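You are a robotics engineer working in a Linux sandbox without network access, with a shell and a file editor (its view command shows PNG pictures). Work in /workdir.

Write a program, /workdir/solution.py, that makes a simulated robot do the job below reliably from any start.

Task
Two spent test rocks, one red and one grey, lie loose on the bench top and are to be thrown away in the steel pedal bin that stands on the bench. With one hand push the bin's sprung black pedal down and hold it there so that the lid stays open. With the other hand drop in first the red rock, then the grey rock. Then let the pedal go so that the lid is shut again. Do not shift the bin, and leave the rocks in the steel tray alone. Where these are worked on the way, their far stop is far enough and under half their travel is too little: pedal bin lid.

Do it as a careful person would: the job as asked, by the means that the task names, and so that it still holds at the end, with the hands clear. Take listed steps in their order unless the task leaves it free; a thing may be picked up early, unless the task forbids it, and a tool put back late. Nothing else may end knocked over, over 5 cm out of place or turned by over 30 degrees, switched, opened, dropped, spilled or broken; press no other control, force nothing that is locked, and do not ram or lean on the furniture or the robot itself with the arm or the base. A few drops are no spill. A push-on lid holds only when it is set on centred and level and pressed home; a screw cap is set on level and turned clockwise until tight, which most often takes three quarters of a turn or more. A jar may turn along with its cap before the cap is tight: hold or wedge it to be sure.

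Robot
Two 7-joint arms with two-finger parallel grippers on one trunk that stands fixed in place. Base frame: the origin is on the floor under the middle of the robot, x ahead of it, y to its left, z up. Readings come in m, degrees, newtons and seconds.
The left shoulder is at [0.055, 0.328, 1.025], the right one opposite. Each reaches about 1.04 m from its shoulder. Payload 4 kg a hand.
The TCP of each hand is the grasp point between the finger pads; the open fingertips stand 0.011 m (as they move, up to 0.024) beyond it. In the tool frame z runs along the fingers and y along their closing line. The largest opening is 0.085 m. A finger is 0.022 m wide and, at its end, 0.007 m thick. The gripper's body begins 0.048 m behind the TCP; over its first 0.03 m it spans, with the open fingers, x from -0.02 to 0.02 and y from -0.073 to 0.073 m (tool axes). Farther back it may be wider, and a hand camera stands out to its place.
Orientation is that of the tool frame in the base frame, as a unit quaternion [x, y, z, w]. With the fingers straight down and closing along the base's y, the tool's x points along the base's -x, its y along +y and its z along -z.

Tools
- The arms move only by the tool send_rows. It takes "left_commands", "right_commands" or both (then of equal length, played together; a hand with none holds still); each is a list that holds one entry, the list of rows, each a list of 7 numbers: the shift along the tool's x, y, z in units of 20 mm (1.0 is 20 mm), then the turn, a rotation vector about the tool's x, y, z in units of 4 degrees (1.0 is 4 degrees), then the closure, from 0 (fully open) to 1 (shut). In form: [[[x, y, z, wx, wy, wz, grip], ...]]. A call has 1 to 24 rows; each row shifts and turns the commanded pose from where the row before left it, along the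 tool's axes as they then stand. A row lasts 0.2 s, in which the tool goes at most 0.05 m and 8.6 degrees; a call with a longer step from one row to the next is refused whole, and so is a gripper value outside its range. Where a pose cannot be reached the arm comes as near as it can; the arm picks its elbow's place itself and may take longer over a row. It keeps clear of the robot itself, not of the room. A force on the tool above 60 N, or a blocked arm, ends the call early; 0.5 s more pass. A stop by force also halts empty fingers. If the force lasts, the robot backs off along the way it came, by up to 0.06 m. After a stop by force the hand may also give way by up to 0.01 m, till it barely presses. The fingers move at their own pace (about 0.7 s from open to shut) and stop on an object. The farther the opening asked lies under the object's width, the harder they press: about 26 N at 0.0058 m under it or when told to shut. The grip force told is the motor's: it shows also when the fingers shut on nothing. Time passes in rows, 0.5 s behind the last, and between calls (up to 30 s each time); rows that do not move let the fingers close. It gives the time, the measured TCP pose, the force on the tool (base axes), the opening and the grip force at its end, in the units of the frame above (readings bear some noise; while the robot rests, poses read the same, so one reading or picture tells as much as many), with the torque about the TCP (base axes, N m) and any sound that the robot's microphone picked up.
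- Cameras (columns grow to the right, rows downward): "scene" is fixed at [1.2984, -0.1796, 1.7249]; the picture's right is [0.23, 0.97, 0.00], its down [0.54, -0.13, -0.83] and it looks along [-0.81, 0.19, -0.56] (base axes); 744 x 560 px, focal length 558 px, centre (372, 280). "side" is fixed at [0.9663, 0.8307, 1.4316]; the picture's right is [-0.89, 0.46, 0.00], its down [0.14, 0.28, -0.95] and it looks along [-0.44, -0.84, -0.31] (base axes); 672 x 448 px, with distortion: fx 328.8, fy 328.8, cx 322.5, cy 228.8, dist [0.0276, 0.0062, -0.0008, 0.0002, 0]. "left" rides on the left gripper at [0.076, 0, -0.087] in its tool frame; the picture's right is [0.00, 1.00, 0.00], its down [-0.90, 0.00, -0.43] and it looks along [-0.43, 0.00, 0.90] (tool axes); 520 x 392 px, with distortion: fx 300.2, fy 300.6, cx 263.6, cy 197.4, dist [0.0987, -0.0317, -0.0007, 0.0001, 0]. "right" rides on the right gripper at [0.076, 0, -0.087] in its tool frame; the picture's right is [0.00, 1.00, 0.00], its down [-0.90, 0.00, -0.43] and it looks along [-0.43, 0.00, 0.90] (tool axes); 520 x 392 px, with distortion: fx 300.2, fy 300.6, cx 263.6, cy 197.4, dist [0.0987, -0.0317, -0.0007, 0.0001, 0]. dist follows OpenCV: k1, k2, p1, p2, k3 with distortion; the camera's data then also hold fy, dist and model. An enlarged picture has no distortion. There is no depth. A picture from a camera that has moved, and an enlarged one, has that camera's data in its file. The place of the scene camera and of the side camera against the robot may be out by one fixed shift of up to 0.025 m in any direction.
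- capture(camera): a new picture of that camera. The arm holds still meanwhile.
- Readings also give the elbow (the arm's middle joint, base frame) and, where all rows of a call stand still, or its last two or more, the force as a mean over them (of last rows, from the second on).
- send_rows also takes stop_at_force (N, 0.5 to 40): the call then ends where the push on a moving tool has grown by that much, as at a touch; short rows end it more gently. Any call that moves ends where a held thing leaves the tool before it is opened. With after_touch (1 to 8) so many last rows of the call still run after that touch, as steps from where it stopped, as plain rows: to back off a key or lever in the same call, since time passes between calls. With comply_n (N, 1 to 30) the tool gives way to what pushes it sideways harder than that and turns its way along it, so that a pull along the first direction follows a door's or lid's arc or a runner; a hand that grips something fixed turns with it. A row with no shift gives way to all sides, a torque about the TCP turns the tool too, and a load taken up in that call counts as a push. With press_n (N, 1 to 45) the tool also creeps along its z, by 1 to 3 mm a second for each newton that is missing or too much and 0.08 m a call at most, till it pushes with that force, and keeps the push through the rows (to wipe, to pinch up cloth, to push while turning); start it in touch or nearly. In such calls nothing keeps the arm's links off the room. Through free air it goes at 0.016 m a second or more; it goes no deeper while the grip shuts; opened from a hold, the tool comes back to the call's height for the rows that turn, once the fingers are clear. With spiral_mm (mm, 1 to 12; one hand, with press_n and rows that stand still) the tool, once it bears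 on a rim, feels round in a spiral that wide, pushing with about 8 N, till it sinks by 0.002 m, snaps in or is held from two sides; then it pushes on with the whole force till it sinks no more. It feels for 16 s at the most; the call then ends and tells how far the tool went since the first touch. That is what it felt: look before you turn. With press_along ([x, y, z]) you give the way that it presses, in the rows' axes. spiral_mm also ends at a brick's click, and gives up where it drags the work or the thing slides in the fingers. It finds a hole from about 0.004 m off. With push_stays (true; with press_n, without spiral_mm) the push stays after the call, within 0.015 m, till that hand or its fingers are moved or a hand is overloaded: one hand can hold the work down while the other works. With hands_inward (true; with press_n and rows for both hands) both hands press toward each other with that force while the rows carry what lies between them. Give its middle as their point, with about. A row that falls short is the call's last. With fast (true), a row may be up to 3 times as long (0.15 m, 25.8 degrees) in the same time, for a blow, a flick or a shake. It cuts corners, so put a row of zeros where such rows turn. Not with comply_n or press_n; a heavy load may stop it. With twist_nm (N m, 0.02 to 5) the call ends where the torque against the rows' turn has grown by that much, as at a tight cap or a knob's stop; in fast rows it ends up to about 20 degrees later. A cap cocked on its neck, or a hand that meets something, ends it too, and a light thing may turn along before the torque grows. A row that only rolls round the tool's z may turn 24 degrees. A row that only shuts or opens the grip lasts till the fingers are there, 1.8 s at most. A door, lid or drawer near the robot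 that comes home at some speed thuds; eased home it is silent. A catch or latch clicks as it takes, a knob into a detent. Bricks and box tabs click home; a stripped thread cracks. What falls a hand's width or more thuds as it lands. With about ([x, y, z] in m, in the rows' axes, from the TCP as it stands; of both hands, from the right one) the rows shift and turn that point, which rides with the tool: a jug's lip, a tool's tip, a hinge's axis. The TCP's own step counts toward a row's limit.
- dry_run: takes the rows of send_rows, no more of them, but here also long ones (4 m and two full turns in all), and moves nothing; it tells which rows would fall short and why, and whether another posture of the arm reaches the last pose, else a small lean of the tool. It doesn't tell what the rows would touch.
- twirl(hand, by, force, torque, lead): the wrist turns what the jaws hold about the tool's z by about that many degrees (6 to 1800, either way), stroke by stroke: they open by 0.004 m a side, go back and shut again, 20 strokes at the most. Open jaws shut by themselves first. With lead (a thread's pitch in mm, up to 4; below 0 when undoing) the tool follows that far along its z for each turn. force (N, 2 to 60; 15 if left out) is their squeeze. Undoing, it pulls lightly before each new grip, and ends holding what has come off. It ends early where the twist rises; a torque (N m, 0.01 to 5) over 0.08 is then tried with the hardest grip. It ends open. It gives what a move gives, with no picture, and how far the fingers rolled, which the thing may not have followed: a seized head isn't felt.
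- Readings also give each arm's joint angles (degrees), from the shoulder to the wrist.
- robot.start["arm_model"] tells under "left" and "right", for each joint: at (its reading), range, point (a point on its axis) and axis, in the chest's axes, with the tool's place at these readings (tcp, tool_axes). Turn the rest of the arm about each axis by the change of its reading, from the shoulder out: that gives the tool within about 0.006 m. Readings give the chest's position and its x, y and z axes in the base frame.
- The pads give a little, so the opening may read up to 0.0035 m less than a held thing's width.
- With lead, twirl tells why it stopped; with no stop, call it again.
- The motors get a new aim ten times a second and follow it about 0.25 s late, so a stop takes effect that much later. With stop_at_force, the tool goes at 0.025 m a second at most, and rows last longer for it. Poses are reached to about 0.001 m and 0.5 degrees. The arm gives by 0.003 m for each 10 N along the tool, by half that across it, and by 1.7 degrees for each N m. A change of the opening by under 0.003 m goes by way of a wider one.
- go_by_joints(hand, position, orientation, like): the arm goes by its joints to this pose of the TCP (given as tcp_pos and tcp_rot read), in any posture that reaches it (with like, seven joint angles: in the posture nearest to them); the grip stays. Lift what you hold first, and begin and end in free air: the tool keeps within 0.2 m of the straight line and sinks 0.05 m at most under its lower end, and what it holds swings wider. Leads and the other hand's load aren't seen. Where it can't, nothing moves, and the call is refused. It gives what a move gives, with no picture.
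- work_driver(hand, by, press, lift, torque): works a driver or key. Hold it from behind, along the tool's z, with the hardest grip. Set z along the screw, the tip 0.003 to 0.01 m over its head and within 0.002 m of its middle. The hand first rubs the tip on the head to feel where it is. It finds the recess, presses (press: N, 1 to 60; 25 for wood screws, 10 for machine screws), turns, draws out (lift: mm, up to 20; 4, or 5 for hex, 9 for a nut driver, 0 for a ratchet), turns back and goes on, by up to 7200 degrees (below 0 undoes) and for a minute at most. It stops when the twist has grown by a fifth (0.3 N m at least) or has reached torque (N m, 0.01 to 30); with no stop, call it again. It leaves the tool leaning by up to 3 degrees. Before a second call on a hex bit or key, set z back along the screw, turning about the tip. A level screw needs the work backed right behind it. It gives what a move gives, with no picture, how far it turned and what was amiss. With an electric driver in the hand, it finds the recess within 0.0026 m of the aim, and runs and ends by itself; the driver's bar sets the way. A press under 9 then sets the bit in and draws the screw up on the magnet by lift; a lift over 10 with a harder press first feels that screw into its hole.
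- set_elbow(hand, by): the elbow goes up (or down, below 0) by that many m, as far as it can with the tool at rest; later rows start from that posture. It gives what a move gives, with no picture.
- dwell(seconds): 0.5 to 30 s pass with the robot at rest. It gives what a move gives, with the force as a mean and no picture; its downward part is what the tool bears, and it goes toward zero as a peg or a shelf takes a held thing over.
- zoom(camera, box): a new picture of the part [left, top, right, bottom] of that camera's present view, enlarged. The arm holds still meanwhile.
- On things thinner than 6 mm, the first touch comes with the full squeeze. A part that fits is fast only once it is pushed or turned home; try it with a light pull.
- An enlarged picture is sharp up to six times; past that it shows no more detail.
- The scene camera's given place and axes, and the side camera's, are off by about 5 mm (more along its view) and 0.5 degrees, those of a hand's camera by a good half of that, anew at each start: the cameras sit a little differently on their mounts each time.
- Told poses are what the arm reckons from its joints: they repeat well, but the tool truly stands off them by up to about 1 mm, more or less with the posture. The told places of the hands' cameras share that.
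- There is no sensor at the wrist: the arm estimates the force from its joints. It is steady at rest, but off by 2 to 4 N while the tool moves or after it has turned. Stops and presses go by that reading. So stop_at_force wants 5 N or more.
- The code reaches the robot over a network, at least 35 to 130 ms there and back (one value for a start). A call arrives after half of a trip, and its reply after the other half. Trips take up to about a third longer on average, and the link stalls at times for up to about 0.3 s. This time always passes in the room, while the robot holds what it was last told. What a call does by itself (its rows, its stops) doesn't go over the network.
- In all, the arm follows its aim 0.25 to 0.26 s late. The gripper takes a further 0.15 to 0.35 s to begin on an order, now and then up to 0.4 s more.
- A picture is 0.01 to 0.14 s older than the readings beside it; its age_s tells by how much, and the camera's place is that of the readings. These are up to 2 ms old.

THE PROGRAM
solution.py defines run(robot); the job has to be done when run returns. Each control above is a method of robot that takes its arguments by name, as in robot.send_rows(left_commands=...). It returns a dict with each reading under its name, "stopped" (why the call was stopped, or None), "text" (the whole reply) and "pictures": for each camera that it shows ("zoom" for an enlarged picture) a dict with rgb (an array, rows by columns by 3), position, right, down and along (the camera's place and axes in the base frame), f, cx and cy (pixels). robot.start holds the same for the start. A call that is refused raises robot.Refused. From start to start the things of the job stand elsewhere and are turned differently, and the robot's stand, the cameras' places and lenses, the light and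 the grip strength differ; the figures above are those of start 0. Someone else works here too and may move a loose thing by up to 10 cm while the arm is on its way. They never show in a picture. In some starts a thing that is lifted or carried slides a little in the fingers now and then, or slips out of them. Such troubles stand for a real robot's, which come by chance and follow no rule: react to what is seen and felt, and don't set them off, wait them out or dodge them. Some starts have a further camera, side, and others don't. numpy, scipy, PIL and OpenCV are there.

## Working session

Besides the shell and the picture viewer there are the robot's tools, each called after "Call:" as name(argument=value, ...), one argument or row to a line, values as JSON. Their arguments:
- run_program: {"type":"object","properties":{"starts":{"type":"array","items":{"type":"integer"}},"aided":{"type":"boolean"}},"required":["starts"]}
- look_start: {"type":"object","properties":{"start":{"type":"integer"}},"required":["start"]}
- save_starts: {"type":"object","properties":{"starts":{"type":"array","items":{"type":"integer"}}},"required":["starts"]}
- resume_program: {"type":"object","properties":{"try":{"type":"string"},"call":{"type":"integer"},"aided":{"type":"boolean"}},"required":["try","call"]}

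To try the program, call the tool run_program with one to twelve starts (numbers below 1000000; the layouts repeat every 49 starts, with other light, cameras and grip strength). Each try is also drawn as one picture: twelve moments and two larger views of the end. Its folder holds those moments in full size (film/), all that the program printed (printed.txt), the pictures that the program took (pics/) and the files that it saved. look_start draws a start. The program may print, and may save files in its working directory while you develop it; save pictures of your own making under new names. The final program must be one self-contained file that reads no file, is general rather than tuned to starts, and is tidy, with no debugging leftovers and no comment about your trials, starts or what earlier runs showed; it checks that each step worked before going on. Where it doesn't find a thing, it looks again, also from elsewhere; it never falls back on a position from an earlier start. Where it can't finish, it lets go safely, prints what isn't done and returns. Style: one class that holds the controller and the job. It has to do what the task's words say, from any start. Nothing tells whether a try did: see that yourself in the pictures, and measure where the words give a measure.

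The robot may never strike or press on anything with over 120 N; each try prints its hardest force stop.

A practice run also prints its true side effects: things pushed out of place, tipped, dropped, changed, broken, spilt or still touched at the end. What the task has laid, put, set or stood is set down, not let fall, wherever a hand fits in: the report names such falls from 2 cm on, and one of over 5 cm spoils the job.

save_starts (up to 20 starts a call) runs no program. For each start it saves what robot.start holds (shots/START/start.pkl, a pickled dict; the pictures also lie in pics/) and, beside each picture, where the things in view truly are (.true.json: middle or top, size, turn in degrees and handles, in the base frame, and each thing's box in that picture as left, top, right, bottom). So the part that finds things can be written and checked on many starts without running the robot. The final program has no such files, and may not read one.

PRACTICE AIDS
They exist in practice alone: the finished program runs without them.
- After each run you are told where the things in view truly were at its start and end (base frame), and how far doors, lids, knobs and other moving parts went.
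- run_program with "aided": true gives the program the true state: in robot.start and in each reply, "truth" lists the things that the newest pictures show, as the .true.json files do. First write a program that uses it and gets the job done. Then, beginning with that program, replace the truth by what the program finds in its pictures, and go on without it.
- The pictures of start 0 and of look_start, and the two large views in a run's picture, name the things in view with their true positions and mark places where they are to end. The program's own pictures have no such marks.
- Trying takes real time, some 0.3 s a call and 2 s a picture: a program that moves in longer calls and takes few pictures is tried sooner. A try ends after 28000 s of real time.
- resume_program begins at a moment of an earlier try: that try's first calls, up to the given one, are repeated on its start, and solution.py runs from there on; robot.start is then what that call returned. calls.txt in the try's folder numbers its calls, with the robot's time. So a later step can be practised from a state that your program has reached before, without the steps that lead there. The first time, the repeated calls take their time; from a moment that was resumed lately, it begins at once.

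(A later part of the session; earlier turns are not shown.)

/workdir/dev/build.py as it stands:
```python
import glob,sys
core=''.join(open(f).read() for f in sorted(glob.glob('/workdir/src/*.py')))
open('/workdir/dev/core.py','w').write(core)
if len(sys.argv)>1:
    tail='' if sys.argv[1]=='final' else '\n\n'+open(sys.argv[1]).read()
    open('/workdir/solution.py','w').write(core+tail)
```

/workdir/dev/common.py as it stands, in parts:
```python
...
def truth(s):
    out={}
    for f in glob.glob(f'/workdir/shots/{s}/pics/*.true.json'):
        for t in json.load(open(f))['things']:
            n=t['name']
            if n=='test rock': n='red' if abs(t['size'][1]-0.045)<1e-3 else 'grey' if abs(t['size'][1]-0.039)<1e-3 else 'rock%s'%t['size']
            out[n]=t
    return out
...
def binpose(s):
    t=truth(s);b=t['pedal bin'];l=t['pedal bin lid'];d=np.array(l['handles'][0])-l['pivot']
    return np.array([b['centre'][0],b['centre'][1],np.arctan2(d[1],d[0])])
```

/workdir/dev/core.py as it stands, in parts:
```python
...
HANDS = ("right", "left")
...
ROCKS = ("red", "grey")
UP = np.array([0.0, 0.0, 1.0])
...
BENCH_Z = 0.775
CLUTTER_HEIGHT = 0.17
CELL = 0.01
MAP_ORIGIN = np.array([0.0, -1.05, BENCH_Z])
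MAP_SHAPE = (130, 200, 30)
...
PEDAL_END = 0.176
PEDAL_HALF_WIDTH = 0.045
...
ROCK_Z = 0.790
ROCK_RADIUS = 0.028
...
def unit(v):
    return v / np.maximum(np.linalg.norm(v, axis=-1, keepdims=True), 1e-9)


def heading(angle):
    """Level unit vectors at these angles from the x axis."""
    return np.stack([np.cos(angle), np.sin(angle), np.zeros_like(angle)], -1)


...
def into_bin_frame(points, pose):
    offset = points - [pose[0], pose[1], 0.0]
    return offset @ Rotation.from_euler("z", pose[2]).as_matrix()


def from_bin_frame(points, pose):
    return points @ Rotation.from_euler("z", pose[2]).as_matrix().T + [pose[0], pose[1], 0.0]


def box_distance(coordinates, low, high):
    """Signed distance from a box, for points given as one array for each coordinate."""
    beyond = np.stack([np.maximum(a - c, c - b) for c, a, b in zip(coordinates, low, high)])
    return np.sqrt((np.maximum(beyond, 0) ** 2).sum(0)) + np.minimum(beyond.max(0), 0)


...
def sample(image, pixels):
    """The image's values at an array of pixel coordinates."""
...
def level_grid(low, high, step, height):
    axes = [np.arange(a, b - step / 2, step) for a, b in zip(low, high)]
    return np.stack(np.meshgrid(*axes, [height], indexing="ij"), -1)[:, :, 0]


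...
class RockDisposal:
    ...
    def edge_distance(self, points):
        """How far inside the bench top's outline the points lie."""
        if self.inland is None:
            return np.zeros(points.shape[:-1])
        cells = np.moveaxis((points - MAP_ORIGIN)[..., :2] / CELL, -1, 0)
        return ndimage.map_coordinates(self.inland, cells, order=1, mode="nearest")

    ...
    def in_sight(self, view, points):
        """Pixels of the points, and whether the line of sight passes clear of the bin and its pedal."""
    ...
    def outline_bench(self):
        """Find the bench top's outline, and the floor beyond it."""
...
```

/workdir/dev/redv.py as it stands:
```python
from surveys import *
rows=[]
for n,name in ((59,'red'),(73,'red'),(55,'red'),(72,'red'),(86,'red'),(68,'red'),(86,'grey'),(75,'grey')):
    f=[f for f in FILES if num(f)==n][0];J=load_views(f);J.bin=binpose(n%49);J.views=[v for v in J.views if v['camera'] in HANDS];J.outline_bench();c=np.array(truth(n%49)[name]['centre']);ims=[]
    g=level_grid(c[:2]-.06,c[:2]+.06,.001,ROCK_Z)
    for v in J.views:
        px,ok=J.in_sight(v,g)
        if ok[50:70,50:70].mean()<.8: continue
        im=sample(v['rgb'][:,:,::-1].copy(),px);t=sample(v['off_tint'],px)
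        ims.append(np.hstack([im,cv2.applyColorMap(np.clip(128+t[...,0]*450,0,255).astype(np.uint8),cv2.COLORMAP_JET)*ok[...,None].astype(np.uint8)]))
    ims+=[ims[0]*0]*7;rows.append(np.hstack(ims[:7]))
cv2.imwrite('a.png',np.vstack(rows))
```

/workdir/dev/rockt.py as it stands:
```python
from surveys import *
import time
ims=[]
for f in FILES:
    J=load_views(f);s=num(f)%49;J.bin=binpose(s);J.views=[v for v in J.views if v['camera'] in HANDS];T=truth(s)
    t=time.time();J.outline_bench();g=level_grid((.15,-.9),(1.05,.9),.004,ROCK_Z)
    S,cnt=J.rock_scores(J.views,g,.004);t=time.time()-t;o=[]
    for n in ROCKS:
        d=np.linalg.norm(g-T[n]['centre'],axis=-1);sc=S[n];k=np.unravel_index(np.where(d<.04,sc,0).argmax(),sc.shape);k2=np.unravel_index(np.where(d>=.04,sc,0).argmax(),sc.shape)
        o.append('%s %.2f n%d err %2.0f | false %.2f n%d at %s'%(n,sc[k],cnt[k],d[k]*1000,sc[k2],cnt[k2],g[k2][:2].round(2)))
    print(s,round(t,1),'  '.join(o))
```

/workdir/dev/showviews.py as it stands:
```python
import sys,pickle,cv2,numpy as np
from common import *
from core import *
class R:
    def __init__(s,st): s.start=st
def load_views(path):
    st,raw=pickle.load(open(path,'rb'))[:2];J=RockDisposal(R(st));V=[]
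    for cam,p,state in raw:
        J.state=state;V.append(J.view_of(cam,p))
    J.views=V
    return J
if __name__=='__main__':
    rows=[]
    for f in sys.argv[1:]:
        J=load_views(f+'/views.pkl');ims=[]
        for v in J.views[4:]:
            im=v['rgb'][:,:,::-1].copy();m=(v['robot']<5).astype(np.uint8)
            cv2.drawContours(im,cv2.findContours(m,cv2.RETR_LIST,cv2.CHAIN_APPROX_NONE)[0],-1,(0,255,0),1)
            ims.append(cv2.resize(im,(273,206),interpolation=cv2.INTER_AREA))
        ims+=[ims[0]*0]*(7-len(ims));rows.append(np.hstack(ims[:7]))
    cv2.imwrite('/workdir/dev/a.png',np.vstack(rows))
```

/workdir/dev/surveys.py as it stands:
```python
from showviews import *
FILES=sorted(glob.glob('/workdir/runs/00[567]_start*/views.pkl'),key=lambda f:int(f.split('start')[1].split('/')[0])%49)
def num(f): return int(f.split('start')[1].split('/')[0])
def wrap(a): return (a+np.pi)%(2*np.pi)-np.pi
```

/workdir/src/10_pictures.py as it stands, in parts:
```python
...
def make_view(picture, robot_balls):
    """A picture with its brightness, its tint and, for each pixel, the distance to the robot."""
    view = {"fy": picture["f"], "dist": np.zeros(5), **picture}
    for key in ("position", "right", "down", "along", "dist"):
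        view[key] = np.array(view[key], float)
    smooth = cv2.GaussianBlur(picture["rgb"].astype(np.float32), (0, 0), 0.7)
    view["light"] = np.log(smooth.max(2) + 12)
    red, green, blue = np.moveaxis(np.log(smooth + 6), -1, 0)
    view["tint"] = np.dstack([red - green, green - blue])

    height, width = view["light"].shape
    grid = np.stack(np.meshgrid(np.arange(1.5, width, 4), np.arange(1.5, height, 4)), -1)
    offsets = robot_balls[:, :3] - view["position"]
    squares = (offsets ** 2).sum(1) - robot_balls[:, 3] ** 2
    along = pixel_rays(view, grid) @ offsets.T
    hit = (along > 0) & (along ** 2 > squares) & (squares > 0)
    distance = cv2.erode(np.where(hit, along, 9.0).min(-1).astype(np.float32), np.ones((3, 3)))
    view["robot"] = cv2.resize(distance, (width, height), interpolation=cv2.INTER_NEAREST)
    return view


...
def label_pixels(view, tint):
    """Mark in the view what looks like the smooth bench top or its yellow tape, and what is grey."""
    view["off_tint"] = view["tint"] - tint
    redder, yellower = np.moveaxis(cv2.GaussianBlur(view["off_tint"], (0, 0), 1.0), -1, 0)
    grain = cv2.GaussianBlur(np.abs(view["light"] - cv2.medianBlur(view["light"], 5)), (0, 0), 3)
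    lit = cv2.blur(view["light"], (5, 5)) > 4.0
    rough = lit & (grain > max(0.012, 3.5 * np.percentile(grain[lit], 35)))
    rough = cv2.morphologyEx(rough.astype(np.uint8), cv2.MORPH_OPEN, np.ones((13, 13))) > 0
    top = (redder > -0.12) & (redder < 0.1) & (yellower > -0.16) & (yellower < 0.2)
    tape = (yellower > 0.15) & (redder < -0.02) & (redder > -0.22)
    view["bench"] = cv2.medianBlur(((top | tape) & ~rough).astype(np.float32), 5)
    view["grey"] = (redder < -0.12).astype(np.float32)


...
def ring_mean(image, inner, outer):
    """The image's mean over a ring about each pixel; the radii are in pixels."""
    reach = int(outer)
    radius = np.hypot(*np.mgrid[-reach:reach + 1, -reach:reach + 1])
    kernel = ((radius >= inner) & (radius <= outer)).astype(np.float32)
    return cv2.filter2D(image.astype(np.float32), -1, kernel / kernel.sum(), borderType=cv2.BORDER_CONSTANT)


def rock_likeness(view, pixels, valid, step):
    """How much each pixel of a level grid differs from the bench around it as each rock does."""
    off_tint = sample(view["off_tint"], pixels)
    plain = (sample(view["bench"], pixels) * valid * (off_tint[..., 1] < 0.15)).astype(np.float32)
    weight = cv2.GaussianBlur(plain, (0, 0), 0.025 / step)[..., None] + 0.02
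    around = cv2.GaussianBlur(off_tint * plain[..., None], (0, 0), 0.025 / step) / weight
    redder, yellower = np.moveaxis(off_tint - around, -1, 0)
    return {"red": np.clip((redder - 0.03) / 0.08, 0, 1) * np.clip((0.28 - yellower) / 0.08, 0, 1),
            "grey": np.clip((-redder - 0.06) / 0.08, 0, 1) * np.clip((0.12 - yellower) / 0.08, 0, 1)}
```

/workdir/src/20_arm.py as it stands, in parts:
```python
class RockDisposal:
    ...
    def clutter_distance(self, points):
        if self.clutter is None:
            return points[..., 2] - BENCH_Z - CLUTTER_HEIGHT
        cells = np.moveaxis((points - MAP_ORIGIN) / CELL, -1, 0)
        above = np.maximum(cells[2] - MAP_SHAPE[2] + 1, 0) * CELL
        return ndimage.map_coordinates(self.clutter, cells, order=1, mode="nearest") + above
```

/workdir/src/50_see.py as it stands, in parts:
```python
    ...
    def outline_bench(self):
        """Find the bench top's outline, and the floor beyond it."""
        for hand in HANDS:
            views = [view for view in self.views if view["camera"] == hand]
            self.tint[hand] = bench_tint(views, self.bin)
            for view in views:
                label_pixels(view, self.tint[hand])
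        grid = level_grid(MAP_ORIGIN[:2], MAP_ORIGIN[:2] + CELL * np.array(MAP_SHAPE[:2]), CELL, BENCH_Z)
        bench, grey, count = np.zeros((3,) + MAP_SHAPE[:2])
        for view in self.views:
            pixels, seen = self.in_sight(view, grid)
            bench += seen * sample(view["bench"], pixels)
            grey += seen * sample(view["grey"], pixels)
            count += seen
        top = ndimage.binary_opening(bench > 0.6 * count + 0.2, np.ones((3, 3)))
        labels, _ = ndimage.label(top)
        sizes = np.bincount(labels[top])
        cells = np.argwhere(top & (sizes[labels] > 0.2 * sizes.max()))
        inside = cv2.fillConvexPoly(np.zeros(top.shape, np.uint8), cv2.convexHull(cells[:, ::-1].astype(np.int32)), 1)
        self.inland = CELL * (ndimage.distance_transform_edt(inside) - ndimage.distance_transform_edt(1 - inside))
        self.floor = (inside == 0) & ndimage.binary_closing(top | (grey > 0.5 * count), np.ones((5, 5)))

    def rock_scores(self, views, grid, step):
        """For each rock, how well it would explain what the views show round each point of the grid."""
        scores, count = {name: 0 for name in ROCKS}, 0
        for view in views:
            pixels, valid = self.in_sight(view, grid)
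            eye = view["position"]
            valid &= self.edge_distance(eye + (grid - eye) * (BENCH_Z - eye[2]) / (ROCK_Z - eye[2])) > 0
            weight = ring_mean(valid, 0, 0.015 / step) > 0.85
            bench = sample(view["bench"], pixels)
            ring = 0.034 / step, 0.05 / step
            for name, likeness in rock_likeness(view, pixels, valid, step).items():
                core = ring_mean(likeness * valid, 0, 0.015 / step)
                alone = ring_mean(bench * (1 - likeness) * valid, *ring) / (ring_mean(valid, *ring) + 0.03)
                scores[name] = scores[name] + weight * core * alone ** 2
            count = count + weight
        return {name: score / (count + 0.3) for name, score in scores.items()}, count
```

View /workdir/dev/a.png

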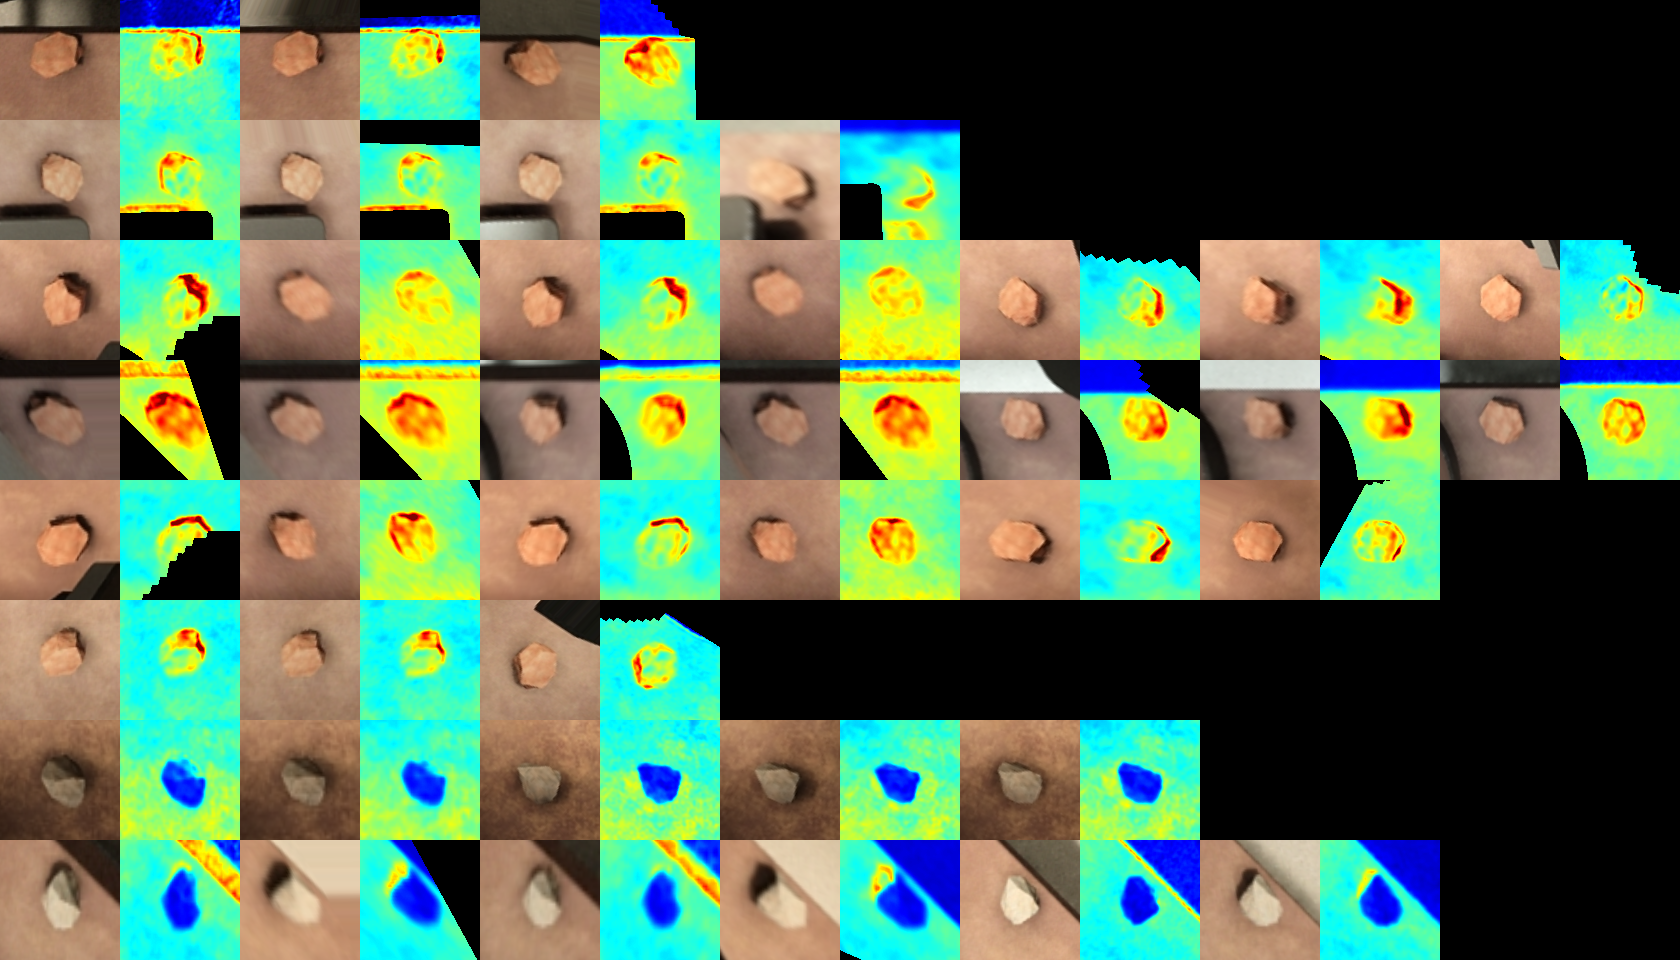

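```bash
cd /workdir/dev && export OMP_NUM_THREADS=1 OPENBLAS_NUM_THREADS=1; cat > scat.py <<'E'
from surveys import *
tiles=[]
for n in (59,73,55,72,86,68,75,83,63,0,4,35):
    f=[f for f in FILES if num(f)==n][0];J=load_views(f);J.bin=binpose(n%49);J.views=[v for v in J.views if v['camera'] in HANDS];J.outline_bench();T=truth(n%49)
    im=np.full((300,400,3),255,np.uint8)
    for y in (0,.2,.4,.6): cv2.line(im,(0,int(260-y*400)),(400,int(260-y*400)),(200,200,200))
    for v in J.views:
        if v['camera']!='left': continue
        sm=cv2.GaussianBlur(v['rgb'].astype(np.float32),(0,0),1.)
        g=level_grid((.3,-.5),(.75,.5),.008,BENCH_Z).reshape(-1,3);g=g[(J.edge_distance(g)>.03)&(np.linalg.norm(g-T['red']['centre'],axis=1)>.04)&(np.linalg.norm(g-T['grey']['centre'],axis=1)>.04)]
        for pts,col in ((g,(90,160,60)),(level_grid((-.012,-.012),(.013,.013),.003,0.006).reshape(-1,3)+T['red']['centre'],(0,0,255)),(level_grid((-.009,-.009),(.01,.01),.003,0.006).reshape(-1,3)+T['grey']['centre'],(255,0,0))):
            px,ok=J.in_sight(v,pts);c=sample(sm,px)[ok] if ok.any() else np.zeros((0,3))
            x=(c[:,0]*1.55).astype(int).clip(0,399);y=(260-400*np.log((c[:,0]+1)/(c[:,1]+1))).astype(int).clip(0,299);im[y,x]=col
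    cv2.putText(im,str(n),(3,14),0,.5,(0,0,0));cv2.rectangle(im,(0,0),(399,299),(0,0,0));tiles.append(im)
cv2.imwrite('a.png',np.vstack([np.hstack(tiles[i:i+4]) for i in (0,4,8)]))
E
python3 scat.py
```

```text
(no output)
```

View /workdir/dev/a.png

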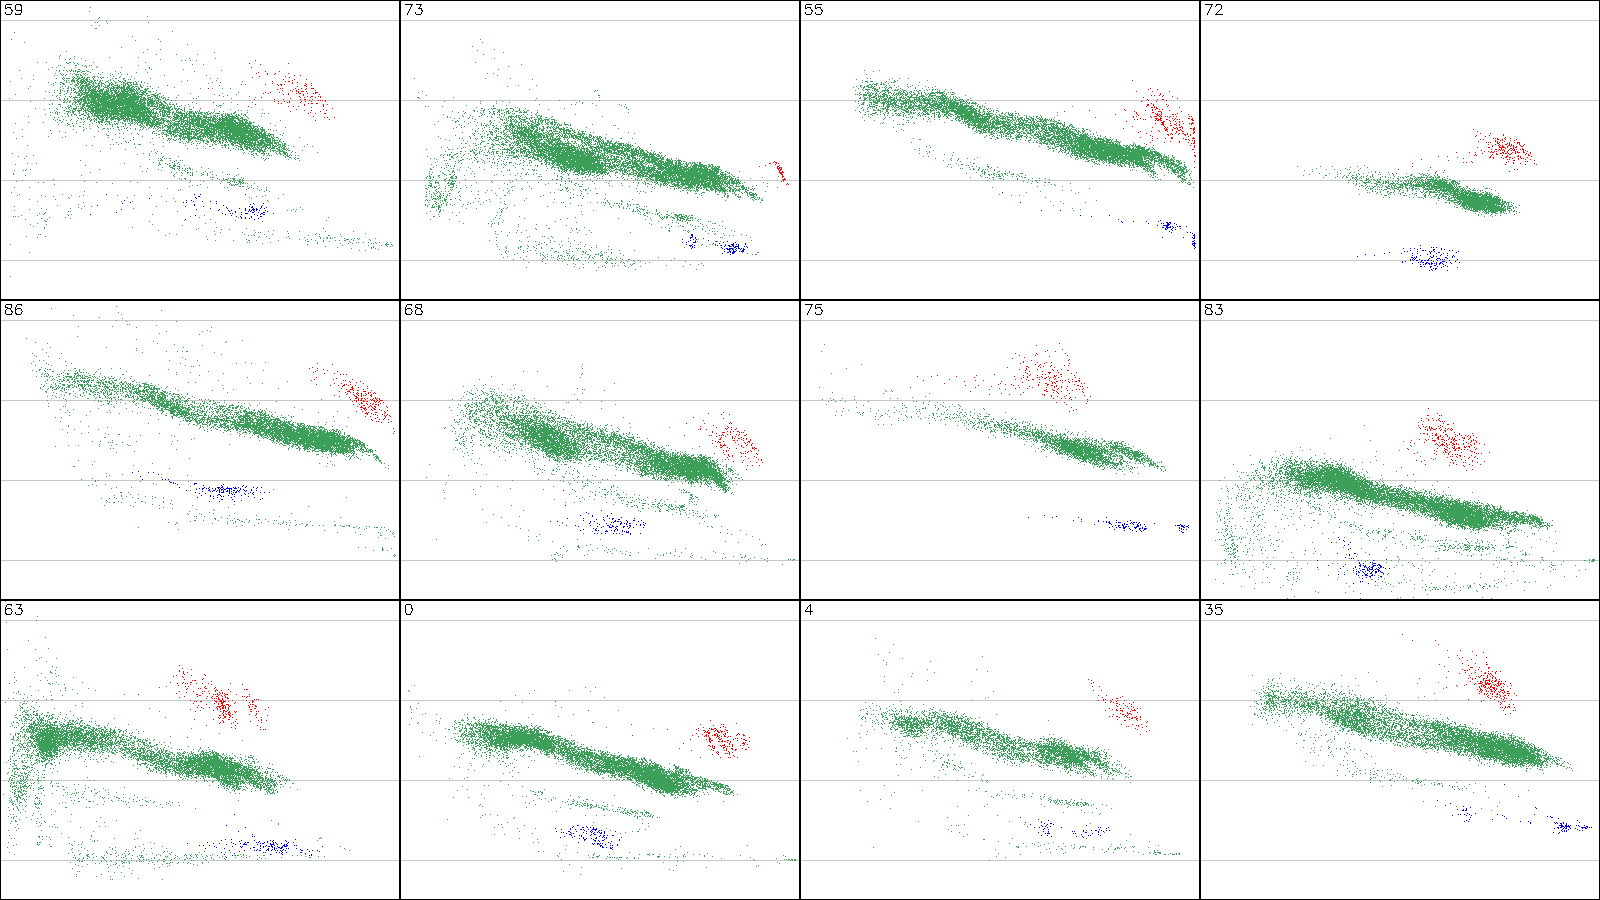

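```bash
cd /workdir && python3 - <<'E'
p='src/10_pictures.py';s=open(p).read()
s=s.replace('''    red, green, blue = np.moveaxis(np.log(smooth + 6), -1, 0)
    view["tint"] = np.dstack([red - green, green - blue])
''','''    red, green, blue = np.moveaxis(np.log(smooth + 4), -1, 0)
    paling = (460 - smooth.max(2, keepdims=True)) / 330  # the cameras wash out bright colours
    view["tint"] = np.dstack([red - green, green - blue]) / paling
''')
s=s.replace("top = (redder > -0.12) & (redder < 0.1) &","top = (redder > -0.1) & (redder < 0.085) &")
open(p,'w').write(s)
E
python3 dev/build.py && cd dev && export OMP_NUM_THREADS=1 OPENBLAS_NUM_THREADS=1; python3 redv.py; time python3 rockt.py
```

```text
0 0.5 red 0.81 n3 err  9 | false 0.04 n5 at [0.46 0.21]  grey 0.72 n4 err  2 | false 0.38 n1 at [1.03 0.27]
1 0.5 red 0.82 n5 err  5 | false 0.03 n3 at [0.39 0.06]  grey 0.84 n4 err  1 | false 0.48 n6 at [0.68 0.04]
2 0.5 red 0.79 n5 err  7 | false 0.03 n5 at [0.51 0.15]  grey 0.76 n4 err  2 | false 0.41 n5 at [0.62 0.19]
3 0.5 red 0.87 n5 err  5 | false 0.08 n2 at [ 0.63 -0.48]  grey 0.87 n7 err  2 | false 0.39 n6 at [ 0.73 -0.06]
4 0.4 red 0.83 n6 err  9 | false 0.04 n1 at [ 0.46 -0.87]  grey 0.86 n6 err  2 | false 0.49 n2 at [ 0.6  -0.82]
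5 0.5 red 0.80 n5 err  5 | false 0.09 n1 at [ 0.46 -0.14]  grey 0.86 n4 err  5 | false 0.42 n7 at [0.77 0.22]
6 0.5 red 0.80 n7 err  5 | false 0.03 n6 at [0.52 0.06]  grey 0.79 n4 err  1 | false 0.43 n3 at [ 0.87 -0.18]
7 0.5 red 0.87 n4 err  3 | false 0.02 n2 at [0.71 0.75]  grey 0.60 n6 err  3 | false 0.39 n6 at [0.73 0.27]
8 0.4 red 0.78 n4 err  8 | false 0.05 n3 at [0.46 0.22]  grey 0.83 n3 err  2 | false 0.36 n5 at [0.71 0.24]
9 0.4 red 0.79 n7 err  6 | false 0.04 n6 at [0.59 0.06]  grey 0.75 n3 err  6 | false 0.37 n4 at [0.65 0.14]
10 0.5 red 0.67 n3 err 10 | false 0.07 n1 at [ 0.52 -0.25]  grey 0.84 n3 err  6 | false 0.41 n5 at [0.59 0.11]
11 0.5 red 0.74 n7 err  3 | false 0.06 n1 at [ 0.46 -0.35]  grey 0.85 n6 err  5 | false 0.33 n6 at [0.79 0.01]
12 0.4 red 0.87 n5 err  2 | false 0.04 n6 at [ 0.49 -0.08]  grey 0.84 n4 err  5 | false 0.47 n5 at [0.75 0.42]
13 0.4 red 0.76 n3 err  5 | false 0.02 n3 at [ 0.39 -0.04]  grey 0.83 n4 err  5 | false 0.44 n4 at [ 0.69 -0.  ]
14 0.4 red 0.89 n6 err  4 | false 0.08 n4 at [0.77 0.3 ]  grey 0.80 n6 err  2 | false 0.38 n5 at [0.67 0.32]
16 0.5 red 0.85 n8 err  4 | false 0.05 n2 at [ 0.55 -0.41]  grey 0.87 n5 err  4 | false 0.42 n6 at [0.8  0.14]
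19 0.4 red 0.76 n3 err  2 | false 0.08 n2 at [0.46 0.2 ]  grey 0.74 n4 err  5 | false 0.34 n2 at [ 0.86 -0.27]
21 0.4 red 0.85 n4 err  7 | false 0.03 n4 at [0.63 0.13]  grey 0.63 n5 err  2 | false 0.43 n5 at [0.67 0.2 ]
23 0.4 red 0.66 n7 err  7 | false 0.05 n1 at [ 0.59 -0.29]  grey 0.59 n5 err  8 | false 0.39 n6 at [0.77 0.19]
24 0.4 red 0.43 n4 err 15 | false 0.07 n1 at [ 0.45 -0.15]  grey 0.89 n6 err  4 | false 0.46 n6 at [0.67 0.04]
25 0.4 red 0.64 n6 err  4 | false 0.03 n6 at [0.63 0.05]  grey 0.84 n3 err  2 | false 0.41 n3 at [0.56 0.14]
26 0.4 red 0.66 n5 err  7 | false 0.08 n1 at [ 0.42 -0.07]  grey 0.59 n6 err  3 | false 0.70 n1 at [ 0.88 -0.75]
29 0.5 red 0.83 n4 err  2 | false 0.05 n4 at [0.61 0.12]  grey 0.76 n5 err  2 | false 0.33 n3 at [ 0.93 -0.4 ]
30 0.5 red 0.84 n4 err  3 | false 0.05 n2 at [ 0.41 -0.28]  grey 0.86 n4 err  3 | false 0.33 n5 at [0.67 0.2 ]
34 0.5 red 0.86 n6 err  7 | false 0.05 n1 at [0.71 0.88]  grey 0.83 n4 err  2 | false 0.42 n5 at [0.75 0.27]
35 0.5 red 0.87 n7 err  5 | false 0.04 n1 at [ 0.46 -0.1 ]  grey 0.86 n4 err  4 | false 0.30 n5 at [0.77 0.1 ]
37 0.5 red 0.72 n6 err  7 | false 0.08 n1 at [0.75 0.09]  grey 0.55 n5 err  1 | false 0.37 n6 at [0.69 0.13]
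real	0m21.709s
user	0m21.742s
sys	0m0.567s
```

View /workdir/dev/a.png

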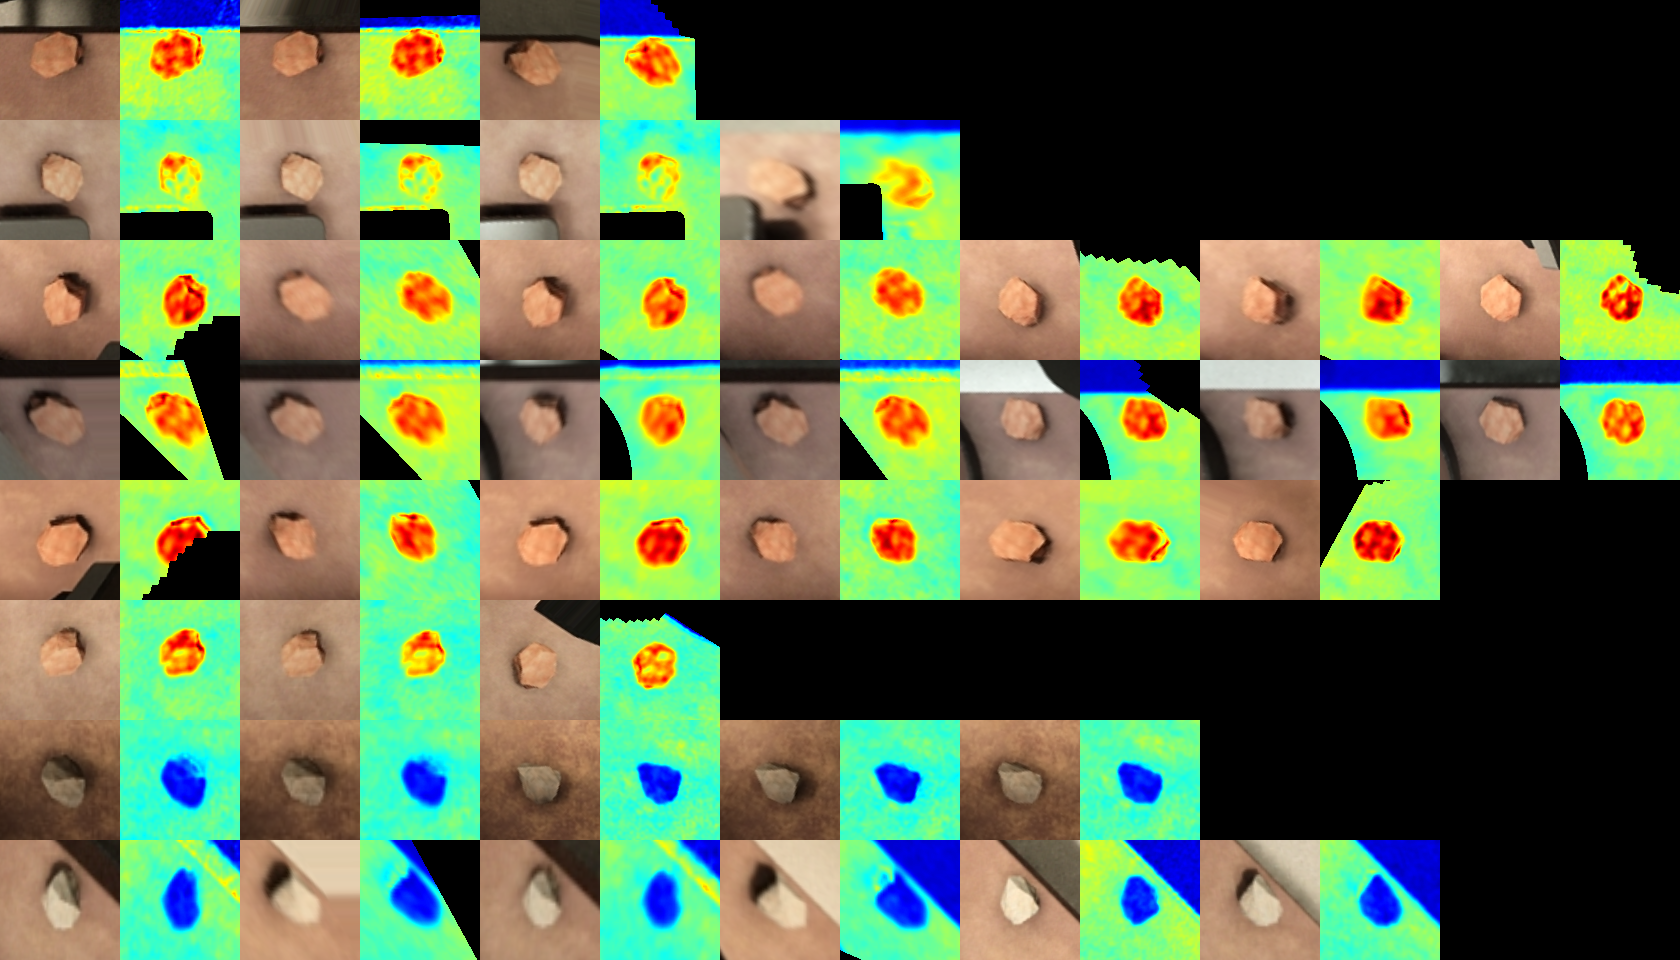

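```bash
cd /workdir && python3 - <<'E'
p='src/10_pictures.py';s=open(p).read()
s=s[:s.index('def rock_likeness')]
s+='''def rock_likeness(view, pixels, valid, step):
    """How much each point of a level grid differs from the bench around it as each rock does."""
    colour = np.dstack([sample(view["off_tint"], pixels), sample(view["light"], pixels)])
    plain = (sample(view["bench"], pixels) * valid * (colour[..., 1] < 0.15)).astype(np.float32)[..., None]
    around, weight = (cv2.GaussianBlur(image, (0, 0), 0.028 / step) for image in (colour * plain, plain))
    redder, yellower, brighter = np.moveaxis(colour - around / (weight[..., None] + 1e-3), -1, 0)
    glow = redder + 0.15 * np.clip(brighter, 0, 0.25)
    return {"red": np.clip((glow - 0.04) / 0.06, 0, 1) * np.clip((0.3 - yellower) / 0.08, 0, 1),
            "grey": np.clip((-redder - 0.06) / 0.08, 0, 1) * np.clip((0.12 - yellower) / 0.08, 0, 1)}
'''
open(p,'w').write(s)
p='src/50_see.py';s=open(p).read()
s=s[:s.index('    def rock_scores')]
s+='''    def rock_evidence(self, view, grid, step):
        """Where on a grid at rock height the view shows the bench top, bare bench and each rock."""
        pixels, valid = self.in_sight(view, grid)
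        eye = view["position"]
        valid &= self.edge_distance(eye + (grid - eye) * (BENCH_Z - eye[2]) / (ROCK_Z - eye[2])) > 0
        likeness = {name: valid * image for name, image in rock_likeness(view, pixels, valid, step).items()}
        return valid, valid * sample(view["bench"], pixels), likeness

    def measure_rock(self, view, name, near):
        """The rock's middle and its widths, if the view shows a blob of its size and shape there."""
        step = 0.0012
        grid = level_grid(near[:2] - 0.07, near[:2] + 0.07, step, ROCK_Z)
        mask = (cv2.GaussianBlur(self.rock_evidence(view, grid, step)[2][name], (0, 0), 1.5) > 0.45)
        labels, count = ndimage.label(ndimage.binary_opening(ndimage.binary_fill_holes(mask), iterations=3))
        overlap = np.bincount(labels[np.linalg.norm(grid - near, axis=-1) < 0.015], minlength=count + 1)[1:]
        if not overlap.any():
            return None
        points = grid[labels == overlap.argmax() + 1]
        spans = points @ heading(np.linspace(0, np.pi, 36, endpoint=False)).T
        widths = np.ptp(spans, axis=0)
        filled = len(points) * step ** 2 / cv2.contourArea(cv2.convexHull(points[:, :2].astype(np.float32)))
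        if not (0.027 < widths.min() < 0.054 and 0.038 < widths.max() < 0.07 and filled > 0.88):
            return None
        return {"name": name, "place": points.mean(0), "hold": 1.5 * (widths - widths.min()), "w": (widths.min(), widths.max(), filled)}

    def find_rock(self, name, views):
        """The rock of this colour as the views show it, or None."""
        step, score, count = 0.004, 0, 0
        grid = level_grid((0.1, -0.95), (1.05, 0.95), step, ROCK_Z)
        core, ring = (0, 0.015 / step), (0.032 / step, 0.046 / step)
        for view in views:
            valid, bench, likeness = self.rock_evidence(view, grid, step)
            alone = ring_mean(bench * (1 - likeness[name]), *ring) / (ring_mean(valid, *ring) + 0.03)
            whole = ring_mean(valid, *core) > 0.85
            score, count = score + whole * ring_mean(likeness[name], *core) * alone ** 2, count + whole
        score = score / (count + 0.3)
        if self.clutter is not None:
            score *= self.clutter_distance(grid) > 0.01
        for _ in range(4):
            best = np.unravel_index(score.argmax(), score.shape)
            if score[best] < 0.25:
                break
            ranked = sorted(views, key=lambda view: unit(grid[best] - view["position"])[2])
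            rocks = [rock for view in ranked if (rock := self.measure_rock(view, name, grid[best]))]
            if len(rocks) >= 0.4 * count[best]:
                return {**rocks[0], "place": np.median([rock["place"] for rock in rocks], 0), "dbg": (score[best], len(rocks), count[best])}
            score[np.linalg.norm(grid - grid[best], axis=-1) < 0.04] = 0
        return None

    def map_clutter(self):
        """Carve the space over the bench with every line of sight that ends on bare bench."""
        levels = BENCH_Z + np.arange(0, CLUTTER_HEIGHT, CELL)
        base = level_grid(MAP_ORIGIN[:2], MAP_ORIGIN[:2] + CELL * np.array(MAP_SHAPE[:2]), CELL, 0.0)
        voxels = base[:, :, None] + levels[:, None] * UP
        free, full = np.zeros((2,) + voxels.shape[:-1])
        for view in self.views:
            eye = view["position"]
            landing = eye + (voxels - eye) * (BENCH_Z - eye[2]) / np.minimum(voxels[..., 2:] - eye[2], -1e-3)
            pixels, seen = self.in_sight(view, landing)
            seen &= self.edge_distance(landing) > CELL
            for rock in self.rocks.values():
                seen &= unit(voxels - eye) @ unit(rock["place"] - eye) < np.cos(
                    (ROCK_RADIUS + 0.008) / np.linalg.norm(rock["place"] - eye))
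            bare = sample(cv2.erode(view["bench"], np.ones((5, 5))), pixels) > 0.5
            free, full = free + seen * bare, full + seen * ~bare
        x, y, _ = np.moveaxis(into_bin_frame(base, self.bin), -1, 0)
        clear = (free[..., 0] >= np.maximum(0.5 * full[..., 0], 1)) | (np.hypot(x, y) < 0.15)
        clear |= box_distance((x, y), (0, -PEDAL_HALF_WIDTH), (PEDAL_END, PEDAL_HALF_WIDTH)) < 0.02
        clear |= self.floor & (self.inland <= 2 * CELL)
        for rock in self.rocks.values():
            clear |= np.linalg.norm((base - rock["place"])[..., :2], axis=-1) < ROCK_RADIUS + 0.012
        taken = (free < 0.26 * full + 0.1) & ((full >= 3) | ~clear[..., None])
        height = np.max(taken * np.arange(1, len(levels) + 1), -1)
        height *= (height > 3) | ndimage.binary_opening(height > 0, np.ones((4, 4)))
        self.height = height
        solid = np.arange(MAP_SHAPE[2]) < height[..., None]
        self.clutter = CELL * (ndimage.distance_transform_edt(~solid) - 0.3)
'''
s=s.replace("ndimage.binary_closing(top | (grey > 0.5 * count), np.ones((5, 5)))","XX").replace("self.floor = (inside == 0) & XX","self.floor = ndimage.binary_closing(top | (grey > 0.5 * count), np.ones((5, 5)))")
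open(p,'w').write(s)
E
python3 dev/build.py && cd dev && cat > mapt.py <<'E'
from surveys import *
import time
ims=[];sel=[int(a) for a in sys.argv[1:]]
for f in FILES:
    if sel and num(f) not in sel: continue
    J=load_views(f);s=num(f)%49;J.bin=binpose(s);J.views=[v for v in J.views if v['camera'] in HANDS];T=truth(s)
    t=time.time();J.outline_bench();o=[]
    for n in ROCKS:
        r=J.find_rock(n,J.views)
        if r: J.rocks[n]=r;o.append('%s err %2.0f w %s %s'%(n,1000*np.linalg.norm((r['place']-T[n]['centre'])[:2]),np.round(r['w'],3),np.round(r['dbg'],2)))
        else: o.append(n+' NONE')
    t1=time.time();J.map_clutter();print(s,round(t1-t,1),round(time.time()-t1,1),' | '.join(o))
    im=cv2.applyColorMap((J.height*15).astype(np.uint8),cv2.COLORMAP_JET);im[J.height==0]=255;im[(J.height==0)&(J.inland<0)]=190
    im=cv2.resize(im,None,fx=3,fy=3,interpolation=0);c=lambda p:(int((p[1]+1.05)*300+1),int(p[0]*300+1))
    cv2.circle(im,c(J.bin),37,(0,0,0));cv2.circle(im,c(from_bin_frame(np.array([.156,0,0]),J.bin)),7,(0,0,0),-1)
    for n in ROCKS: cv2.circle(im,c(T[n]['centre']),7,(0,0,255) if n=='red' else (90,90,90),-1)
    cv2.putText(im,str(num(f)),(3,24),0,.8,(0,255,0),2);ims.append(im)
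ims+=[ims[0]*0]*2
cv2.imwrite('a.png',np.vstack([np.hstack(ims[i:i+3]) for i in range(0,min(len(ims)-2,12),3)]))
E
export OMP_NUM_THREADS=1 OPENBLAS_NUM_THREADS=1; time python3 mapt.py
```

```text
0 1.1 1.2 red err  3 w [0.043 0.049 1.034] [0.81 3.   3.  ] | grey err  2 w [0.034 0.048 1.039] [0.68 4.   4.  ]
1 1.1 1.2 red err  4 w [0.031 0.047 1.003] [0.82 5.   5.  ] | grey err  5 w [0.039 0.046 1.022] [0.83 5.   4.  ]
2 1.1 1.3 red err  3 w [0.042 0.047 1.028] [0.85 5.   5.  ] | grey err  2 w [0.033 0.049 1.04 ] [0.76 4.   4.  ]
3 1.1 1.2 red err  2 w [0.042 0.048 1.031] [0.88 5.   5.  ] | grey err  2 w [0.037 0.045 1.044] [0.87 7.   7.  ]
4 1.1 1.2 red err  2 w [0.042 0.049 1.028] [0.84 6.   6.  ] | grey err  2 w [0.035 0.048 1.031] [0.85 5.   6.  ]
5 1.0 1.1 red err  3 w [0.036 0.047 0.969] [0.8 6.  5. ] | grey err  2 w [0.037 0.048 1.025] [0.85 4.   4.  ]
6 1.0 1.3 red err  3 w [0.041 0.048 1.022] [0.87 7.   7.  ] | grey err  1 w [0.036 0.047 1.029] [0.8 4.  4. ]
7 1.1 1.2 red err  2 w [0.032 0.044 0.937] [0.87 5.   4.  ] | grey err  3 w [0.033 0.046 1.039] [0.57 6.   6.  ]
8 1.1 1.3 red err  2 w [0.044 0.048 1.02 ] [0.79 4.   4.  ] | grey err  1 w [0.033 0.048 1.033] [0.83 3.   3.  ]
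9 1.1 1.2 red err  5 w [0.042 0.05  1.018] [0.78 6.   7.  ] | grey err  3 w [0.033 0.046 1.026] [0.74 3.   3.  ]
10 1.1 1.3 red err  7 w [0.043 0.055 1.012] [0.61 3.   3.  ] | grey err  8 w [0.037 0.048 1.03 ] [0.83 3.   3.  ]
11 1.1 1.3 red err  1 w [0.044 0.05  1.023] [0.69 7.   7.  ] | grey err  5 w [0.037 0.047 1.021] [0.83 6.   6.  ]
12 1.2 1.2 red err  2 w [0.044 0.048 1.024] [0.88 6.   5.  ] | grey err  7 w [0.037 0.049 1.031] [0.82 4.   4.  ]
13 1.1 1.1 red err  4 w [0.043 0.047 1.031] [0.77 3.   3.  ] | grey err 11 w [0.037 0.048 1.029] [0.8 5.  5. ]
14 1.1 1.2 red err  3 w [0.043 0.05  1.026] [0.89 6.   6.  ] | grey err  2 w [0.039 0.047 1.028] [0.78 6.   6.  ]
16 1.2 1.3 red err  5 w [0.043 0.049 1.018] [0.87 8.   8.  ] | grey err  1 w [0.038 0.047 1.03 ] [0.87 5.   5.  ]
19 1.3 1.4 red err  6 w [0.042 0.048 1.024] [0.83 3.   3.  ] | grey err  1 w [0.036 0.048 1.018] [0.75 4.   4.  ]
21 1.2 1.3 red err  6 w [0.044 0.05  1.025] [0.82 4.   4.  ] | grey err  2 w [0.033 0.047 1.03 ] [0.57 5.   5.  ]
23 1.1 1.3 red err  2 w [0.044 0.048 1.018] [0.63 7.   7.  ] | grey err  4 w [0.036 0.048 1.031] [0.5 6.  5. ]
24 1.1 1.2 red err  2 w [0.036 0.05  0.922] [0.58 2.   4.  ] | grey err  3 w [0.036 0.049 1.01 ] [0.89 6.   6.  ]
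25 1.1 1.2 red err  6 w [0.044 0.049 0.976] [0.58 5.   6.  ] | grey err  2 w [0.033 0.048 1.029] [0.85 3.   3.  ]
26 1.1 1.4 red err  3 w [0.043 0.049 1.025] [0.67 5.   5.  ] | grey err 1027 w [0.032 0.047 1.013] [0.69 1.   1.  ]
29 1.2 1.2 red err  2 w [0.043 0.049 1.025] [0.83 5.   4.  ] | grey err  2 w [0.036 0.049 1.024] [0.75 6.   5.  ]
30 1.0 1.2 red err  4 w [0.043 0.051 1.025] [0.86 4.   4.  ] | grey err  2 w [0.034 0.048 1.029] [0.86 4.   4.  ]
34 1.2 1.5 red err  5 w [0.041 0.048 1.021] [0.86 7.   6.  ] | grey err  3 w [0.036 0.046 1.015] [0.85 5.   4.  ]
35 1.1 1.4 red err  2 w [0.043 0.05  1.031] [0.88 8.   7.  ] | grey err  3 w [0.031 0.041 1.009] [0.86 5.   4.  ]
37 1.2 1.3 red err  3 w [0.04  0.049 1.027] [0.83 6.   6.  ] | grey err  2 w [0.037 0.047 1.026] [0.53 5.   5.  ]
real	1m14.456s
user	1m11.447s
sys	0m2.141s
```

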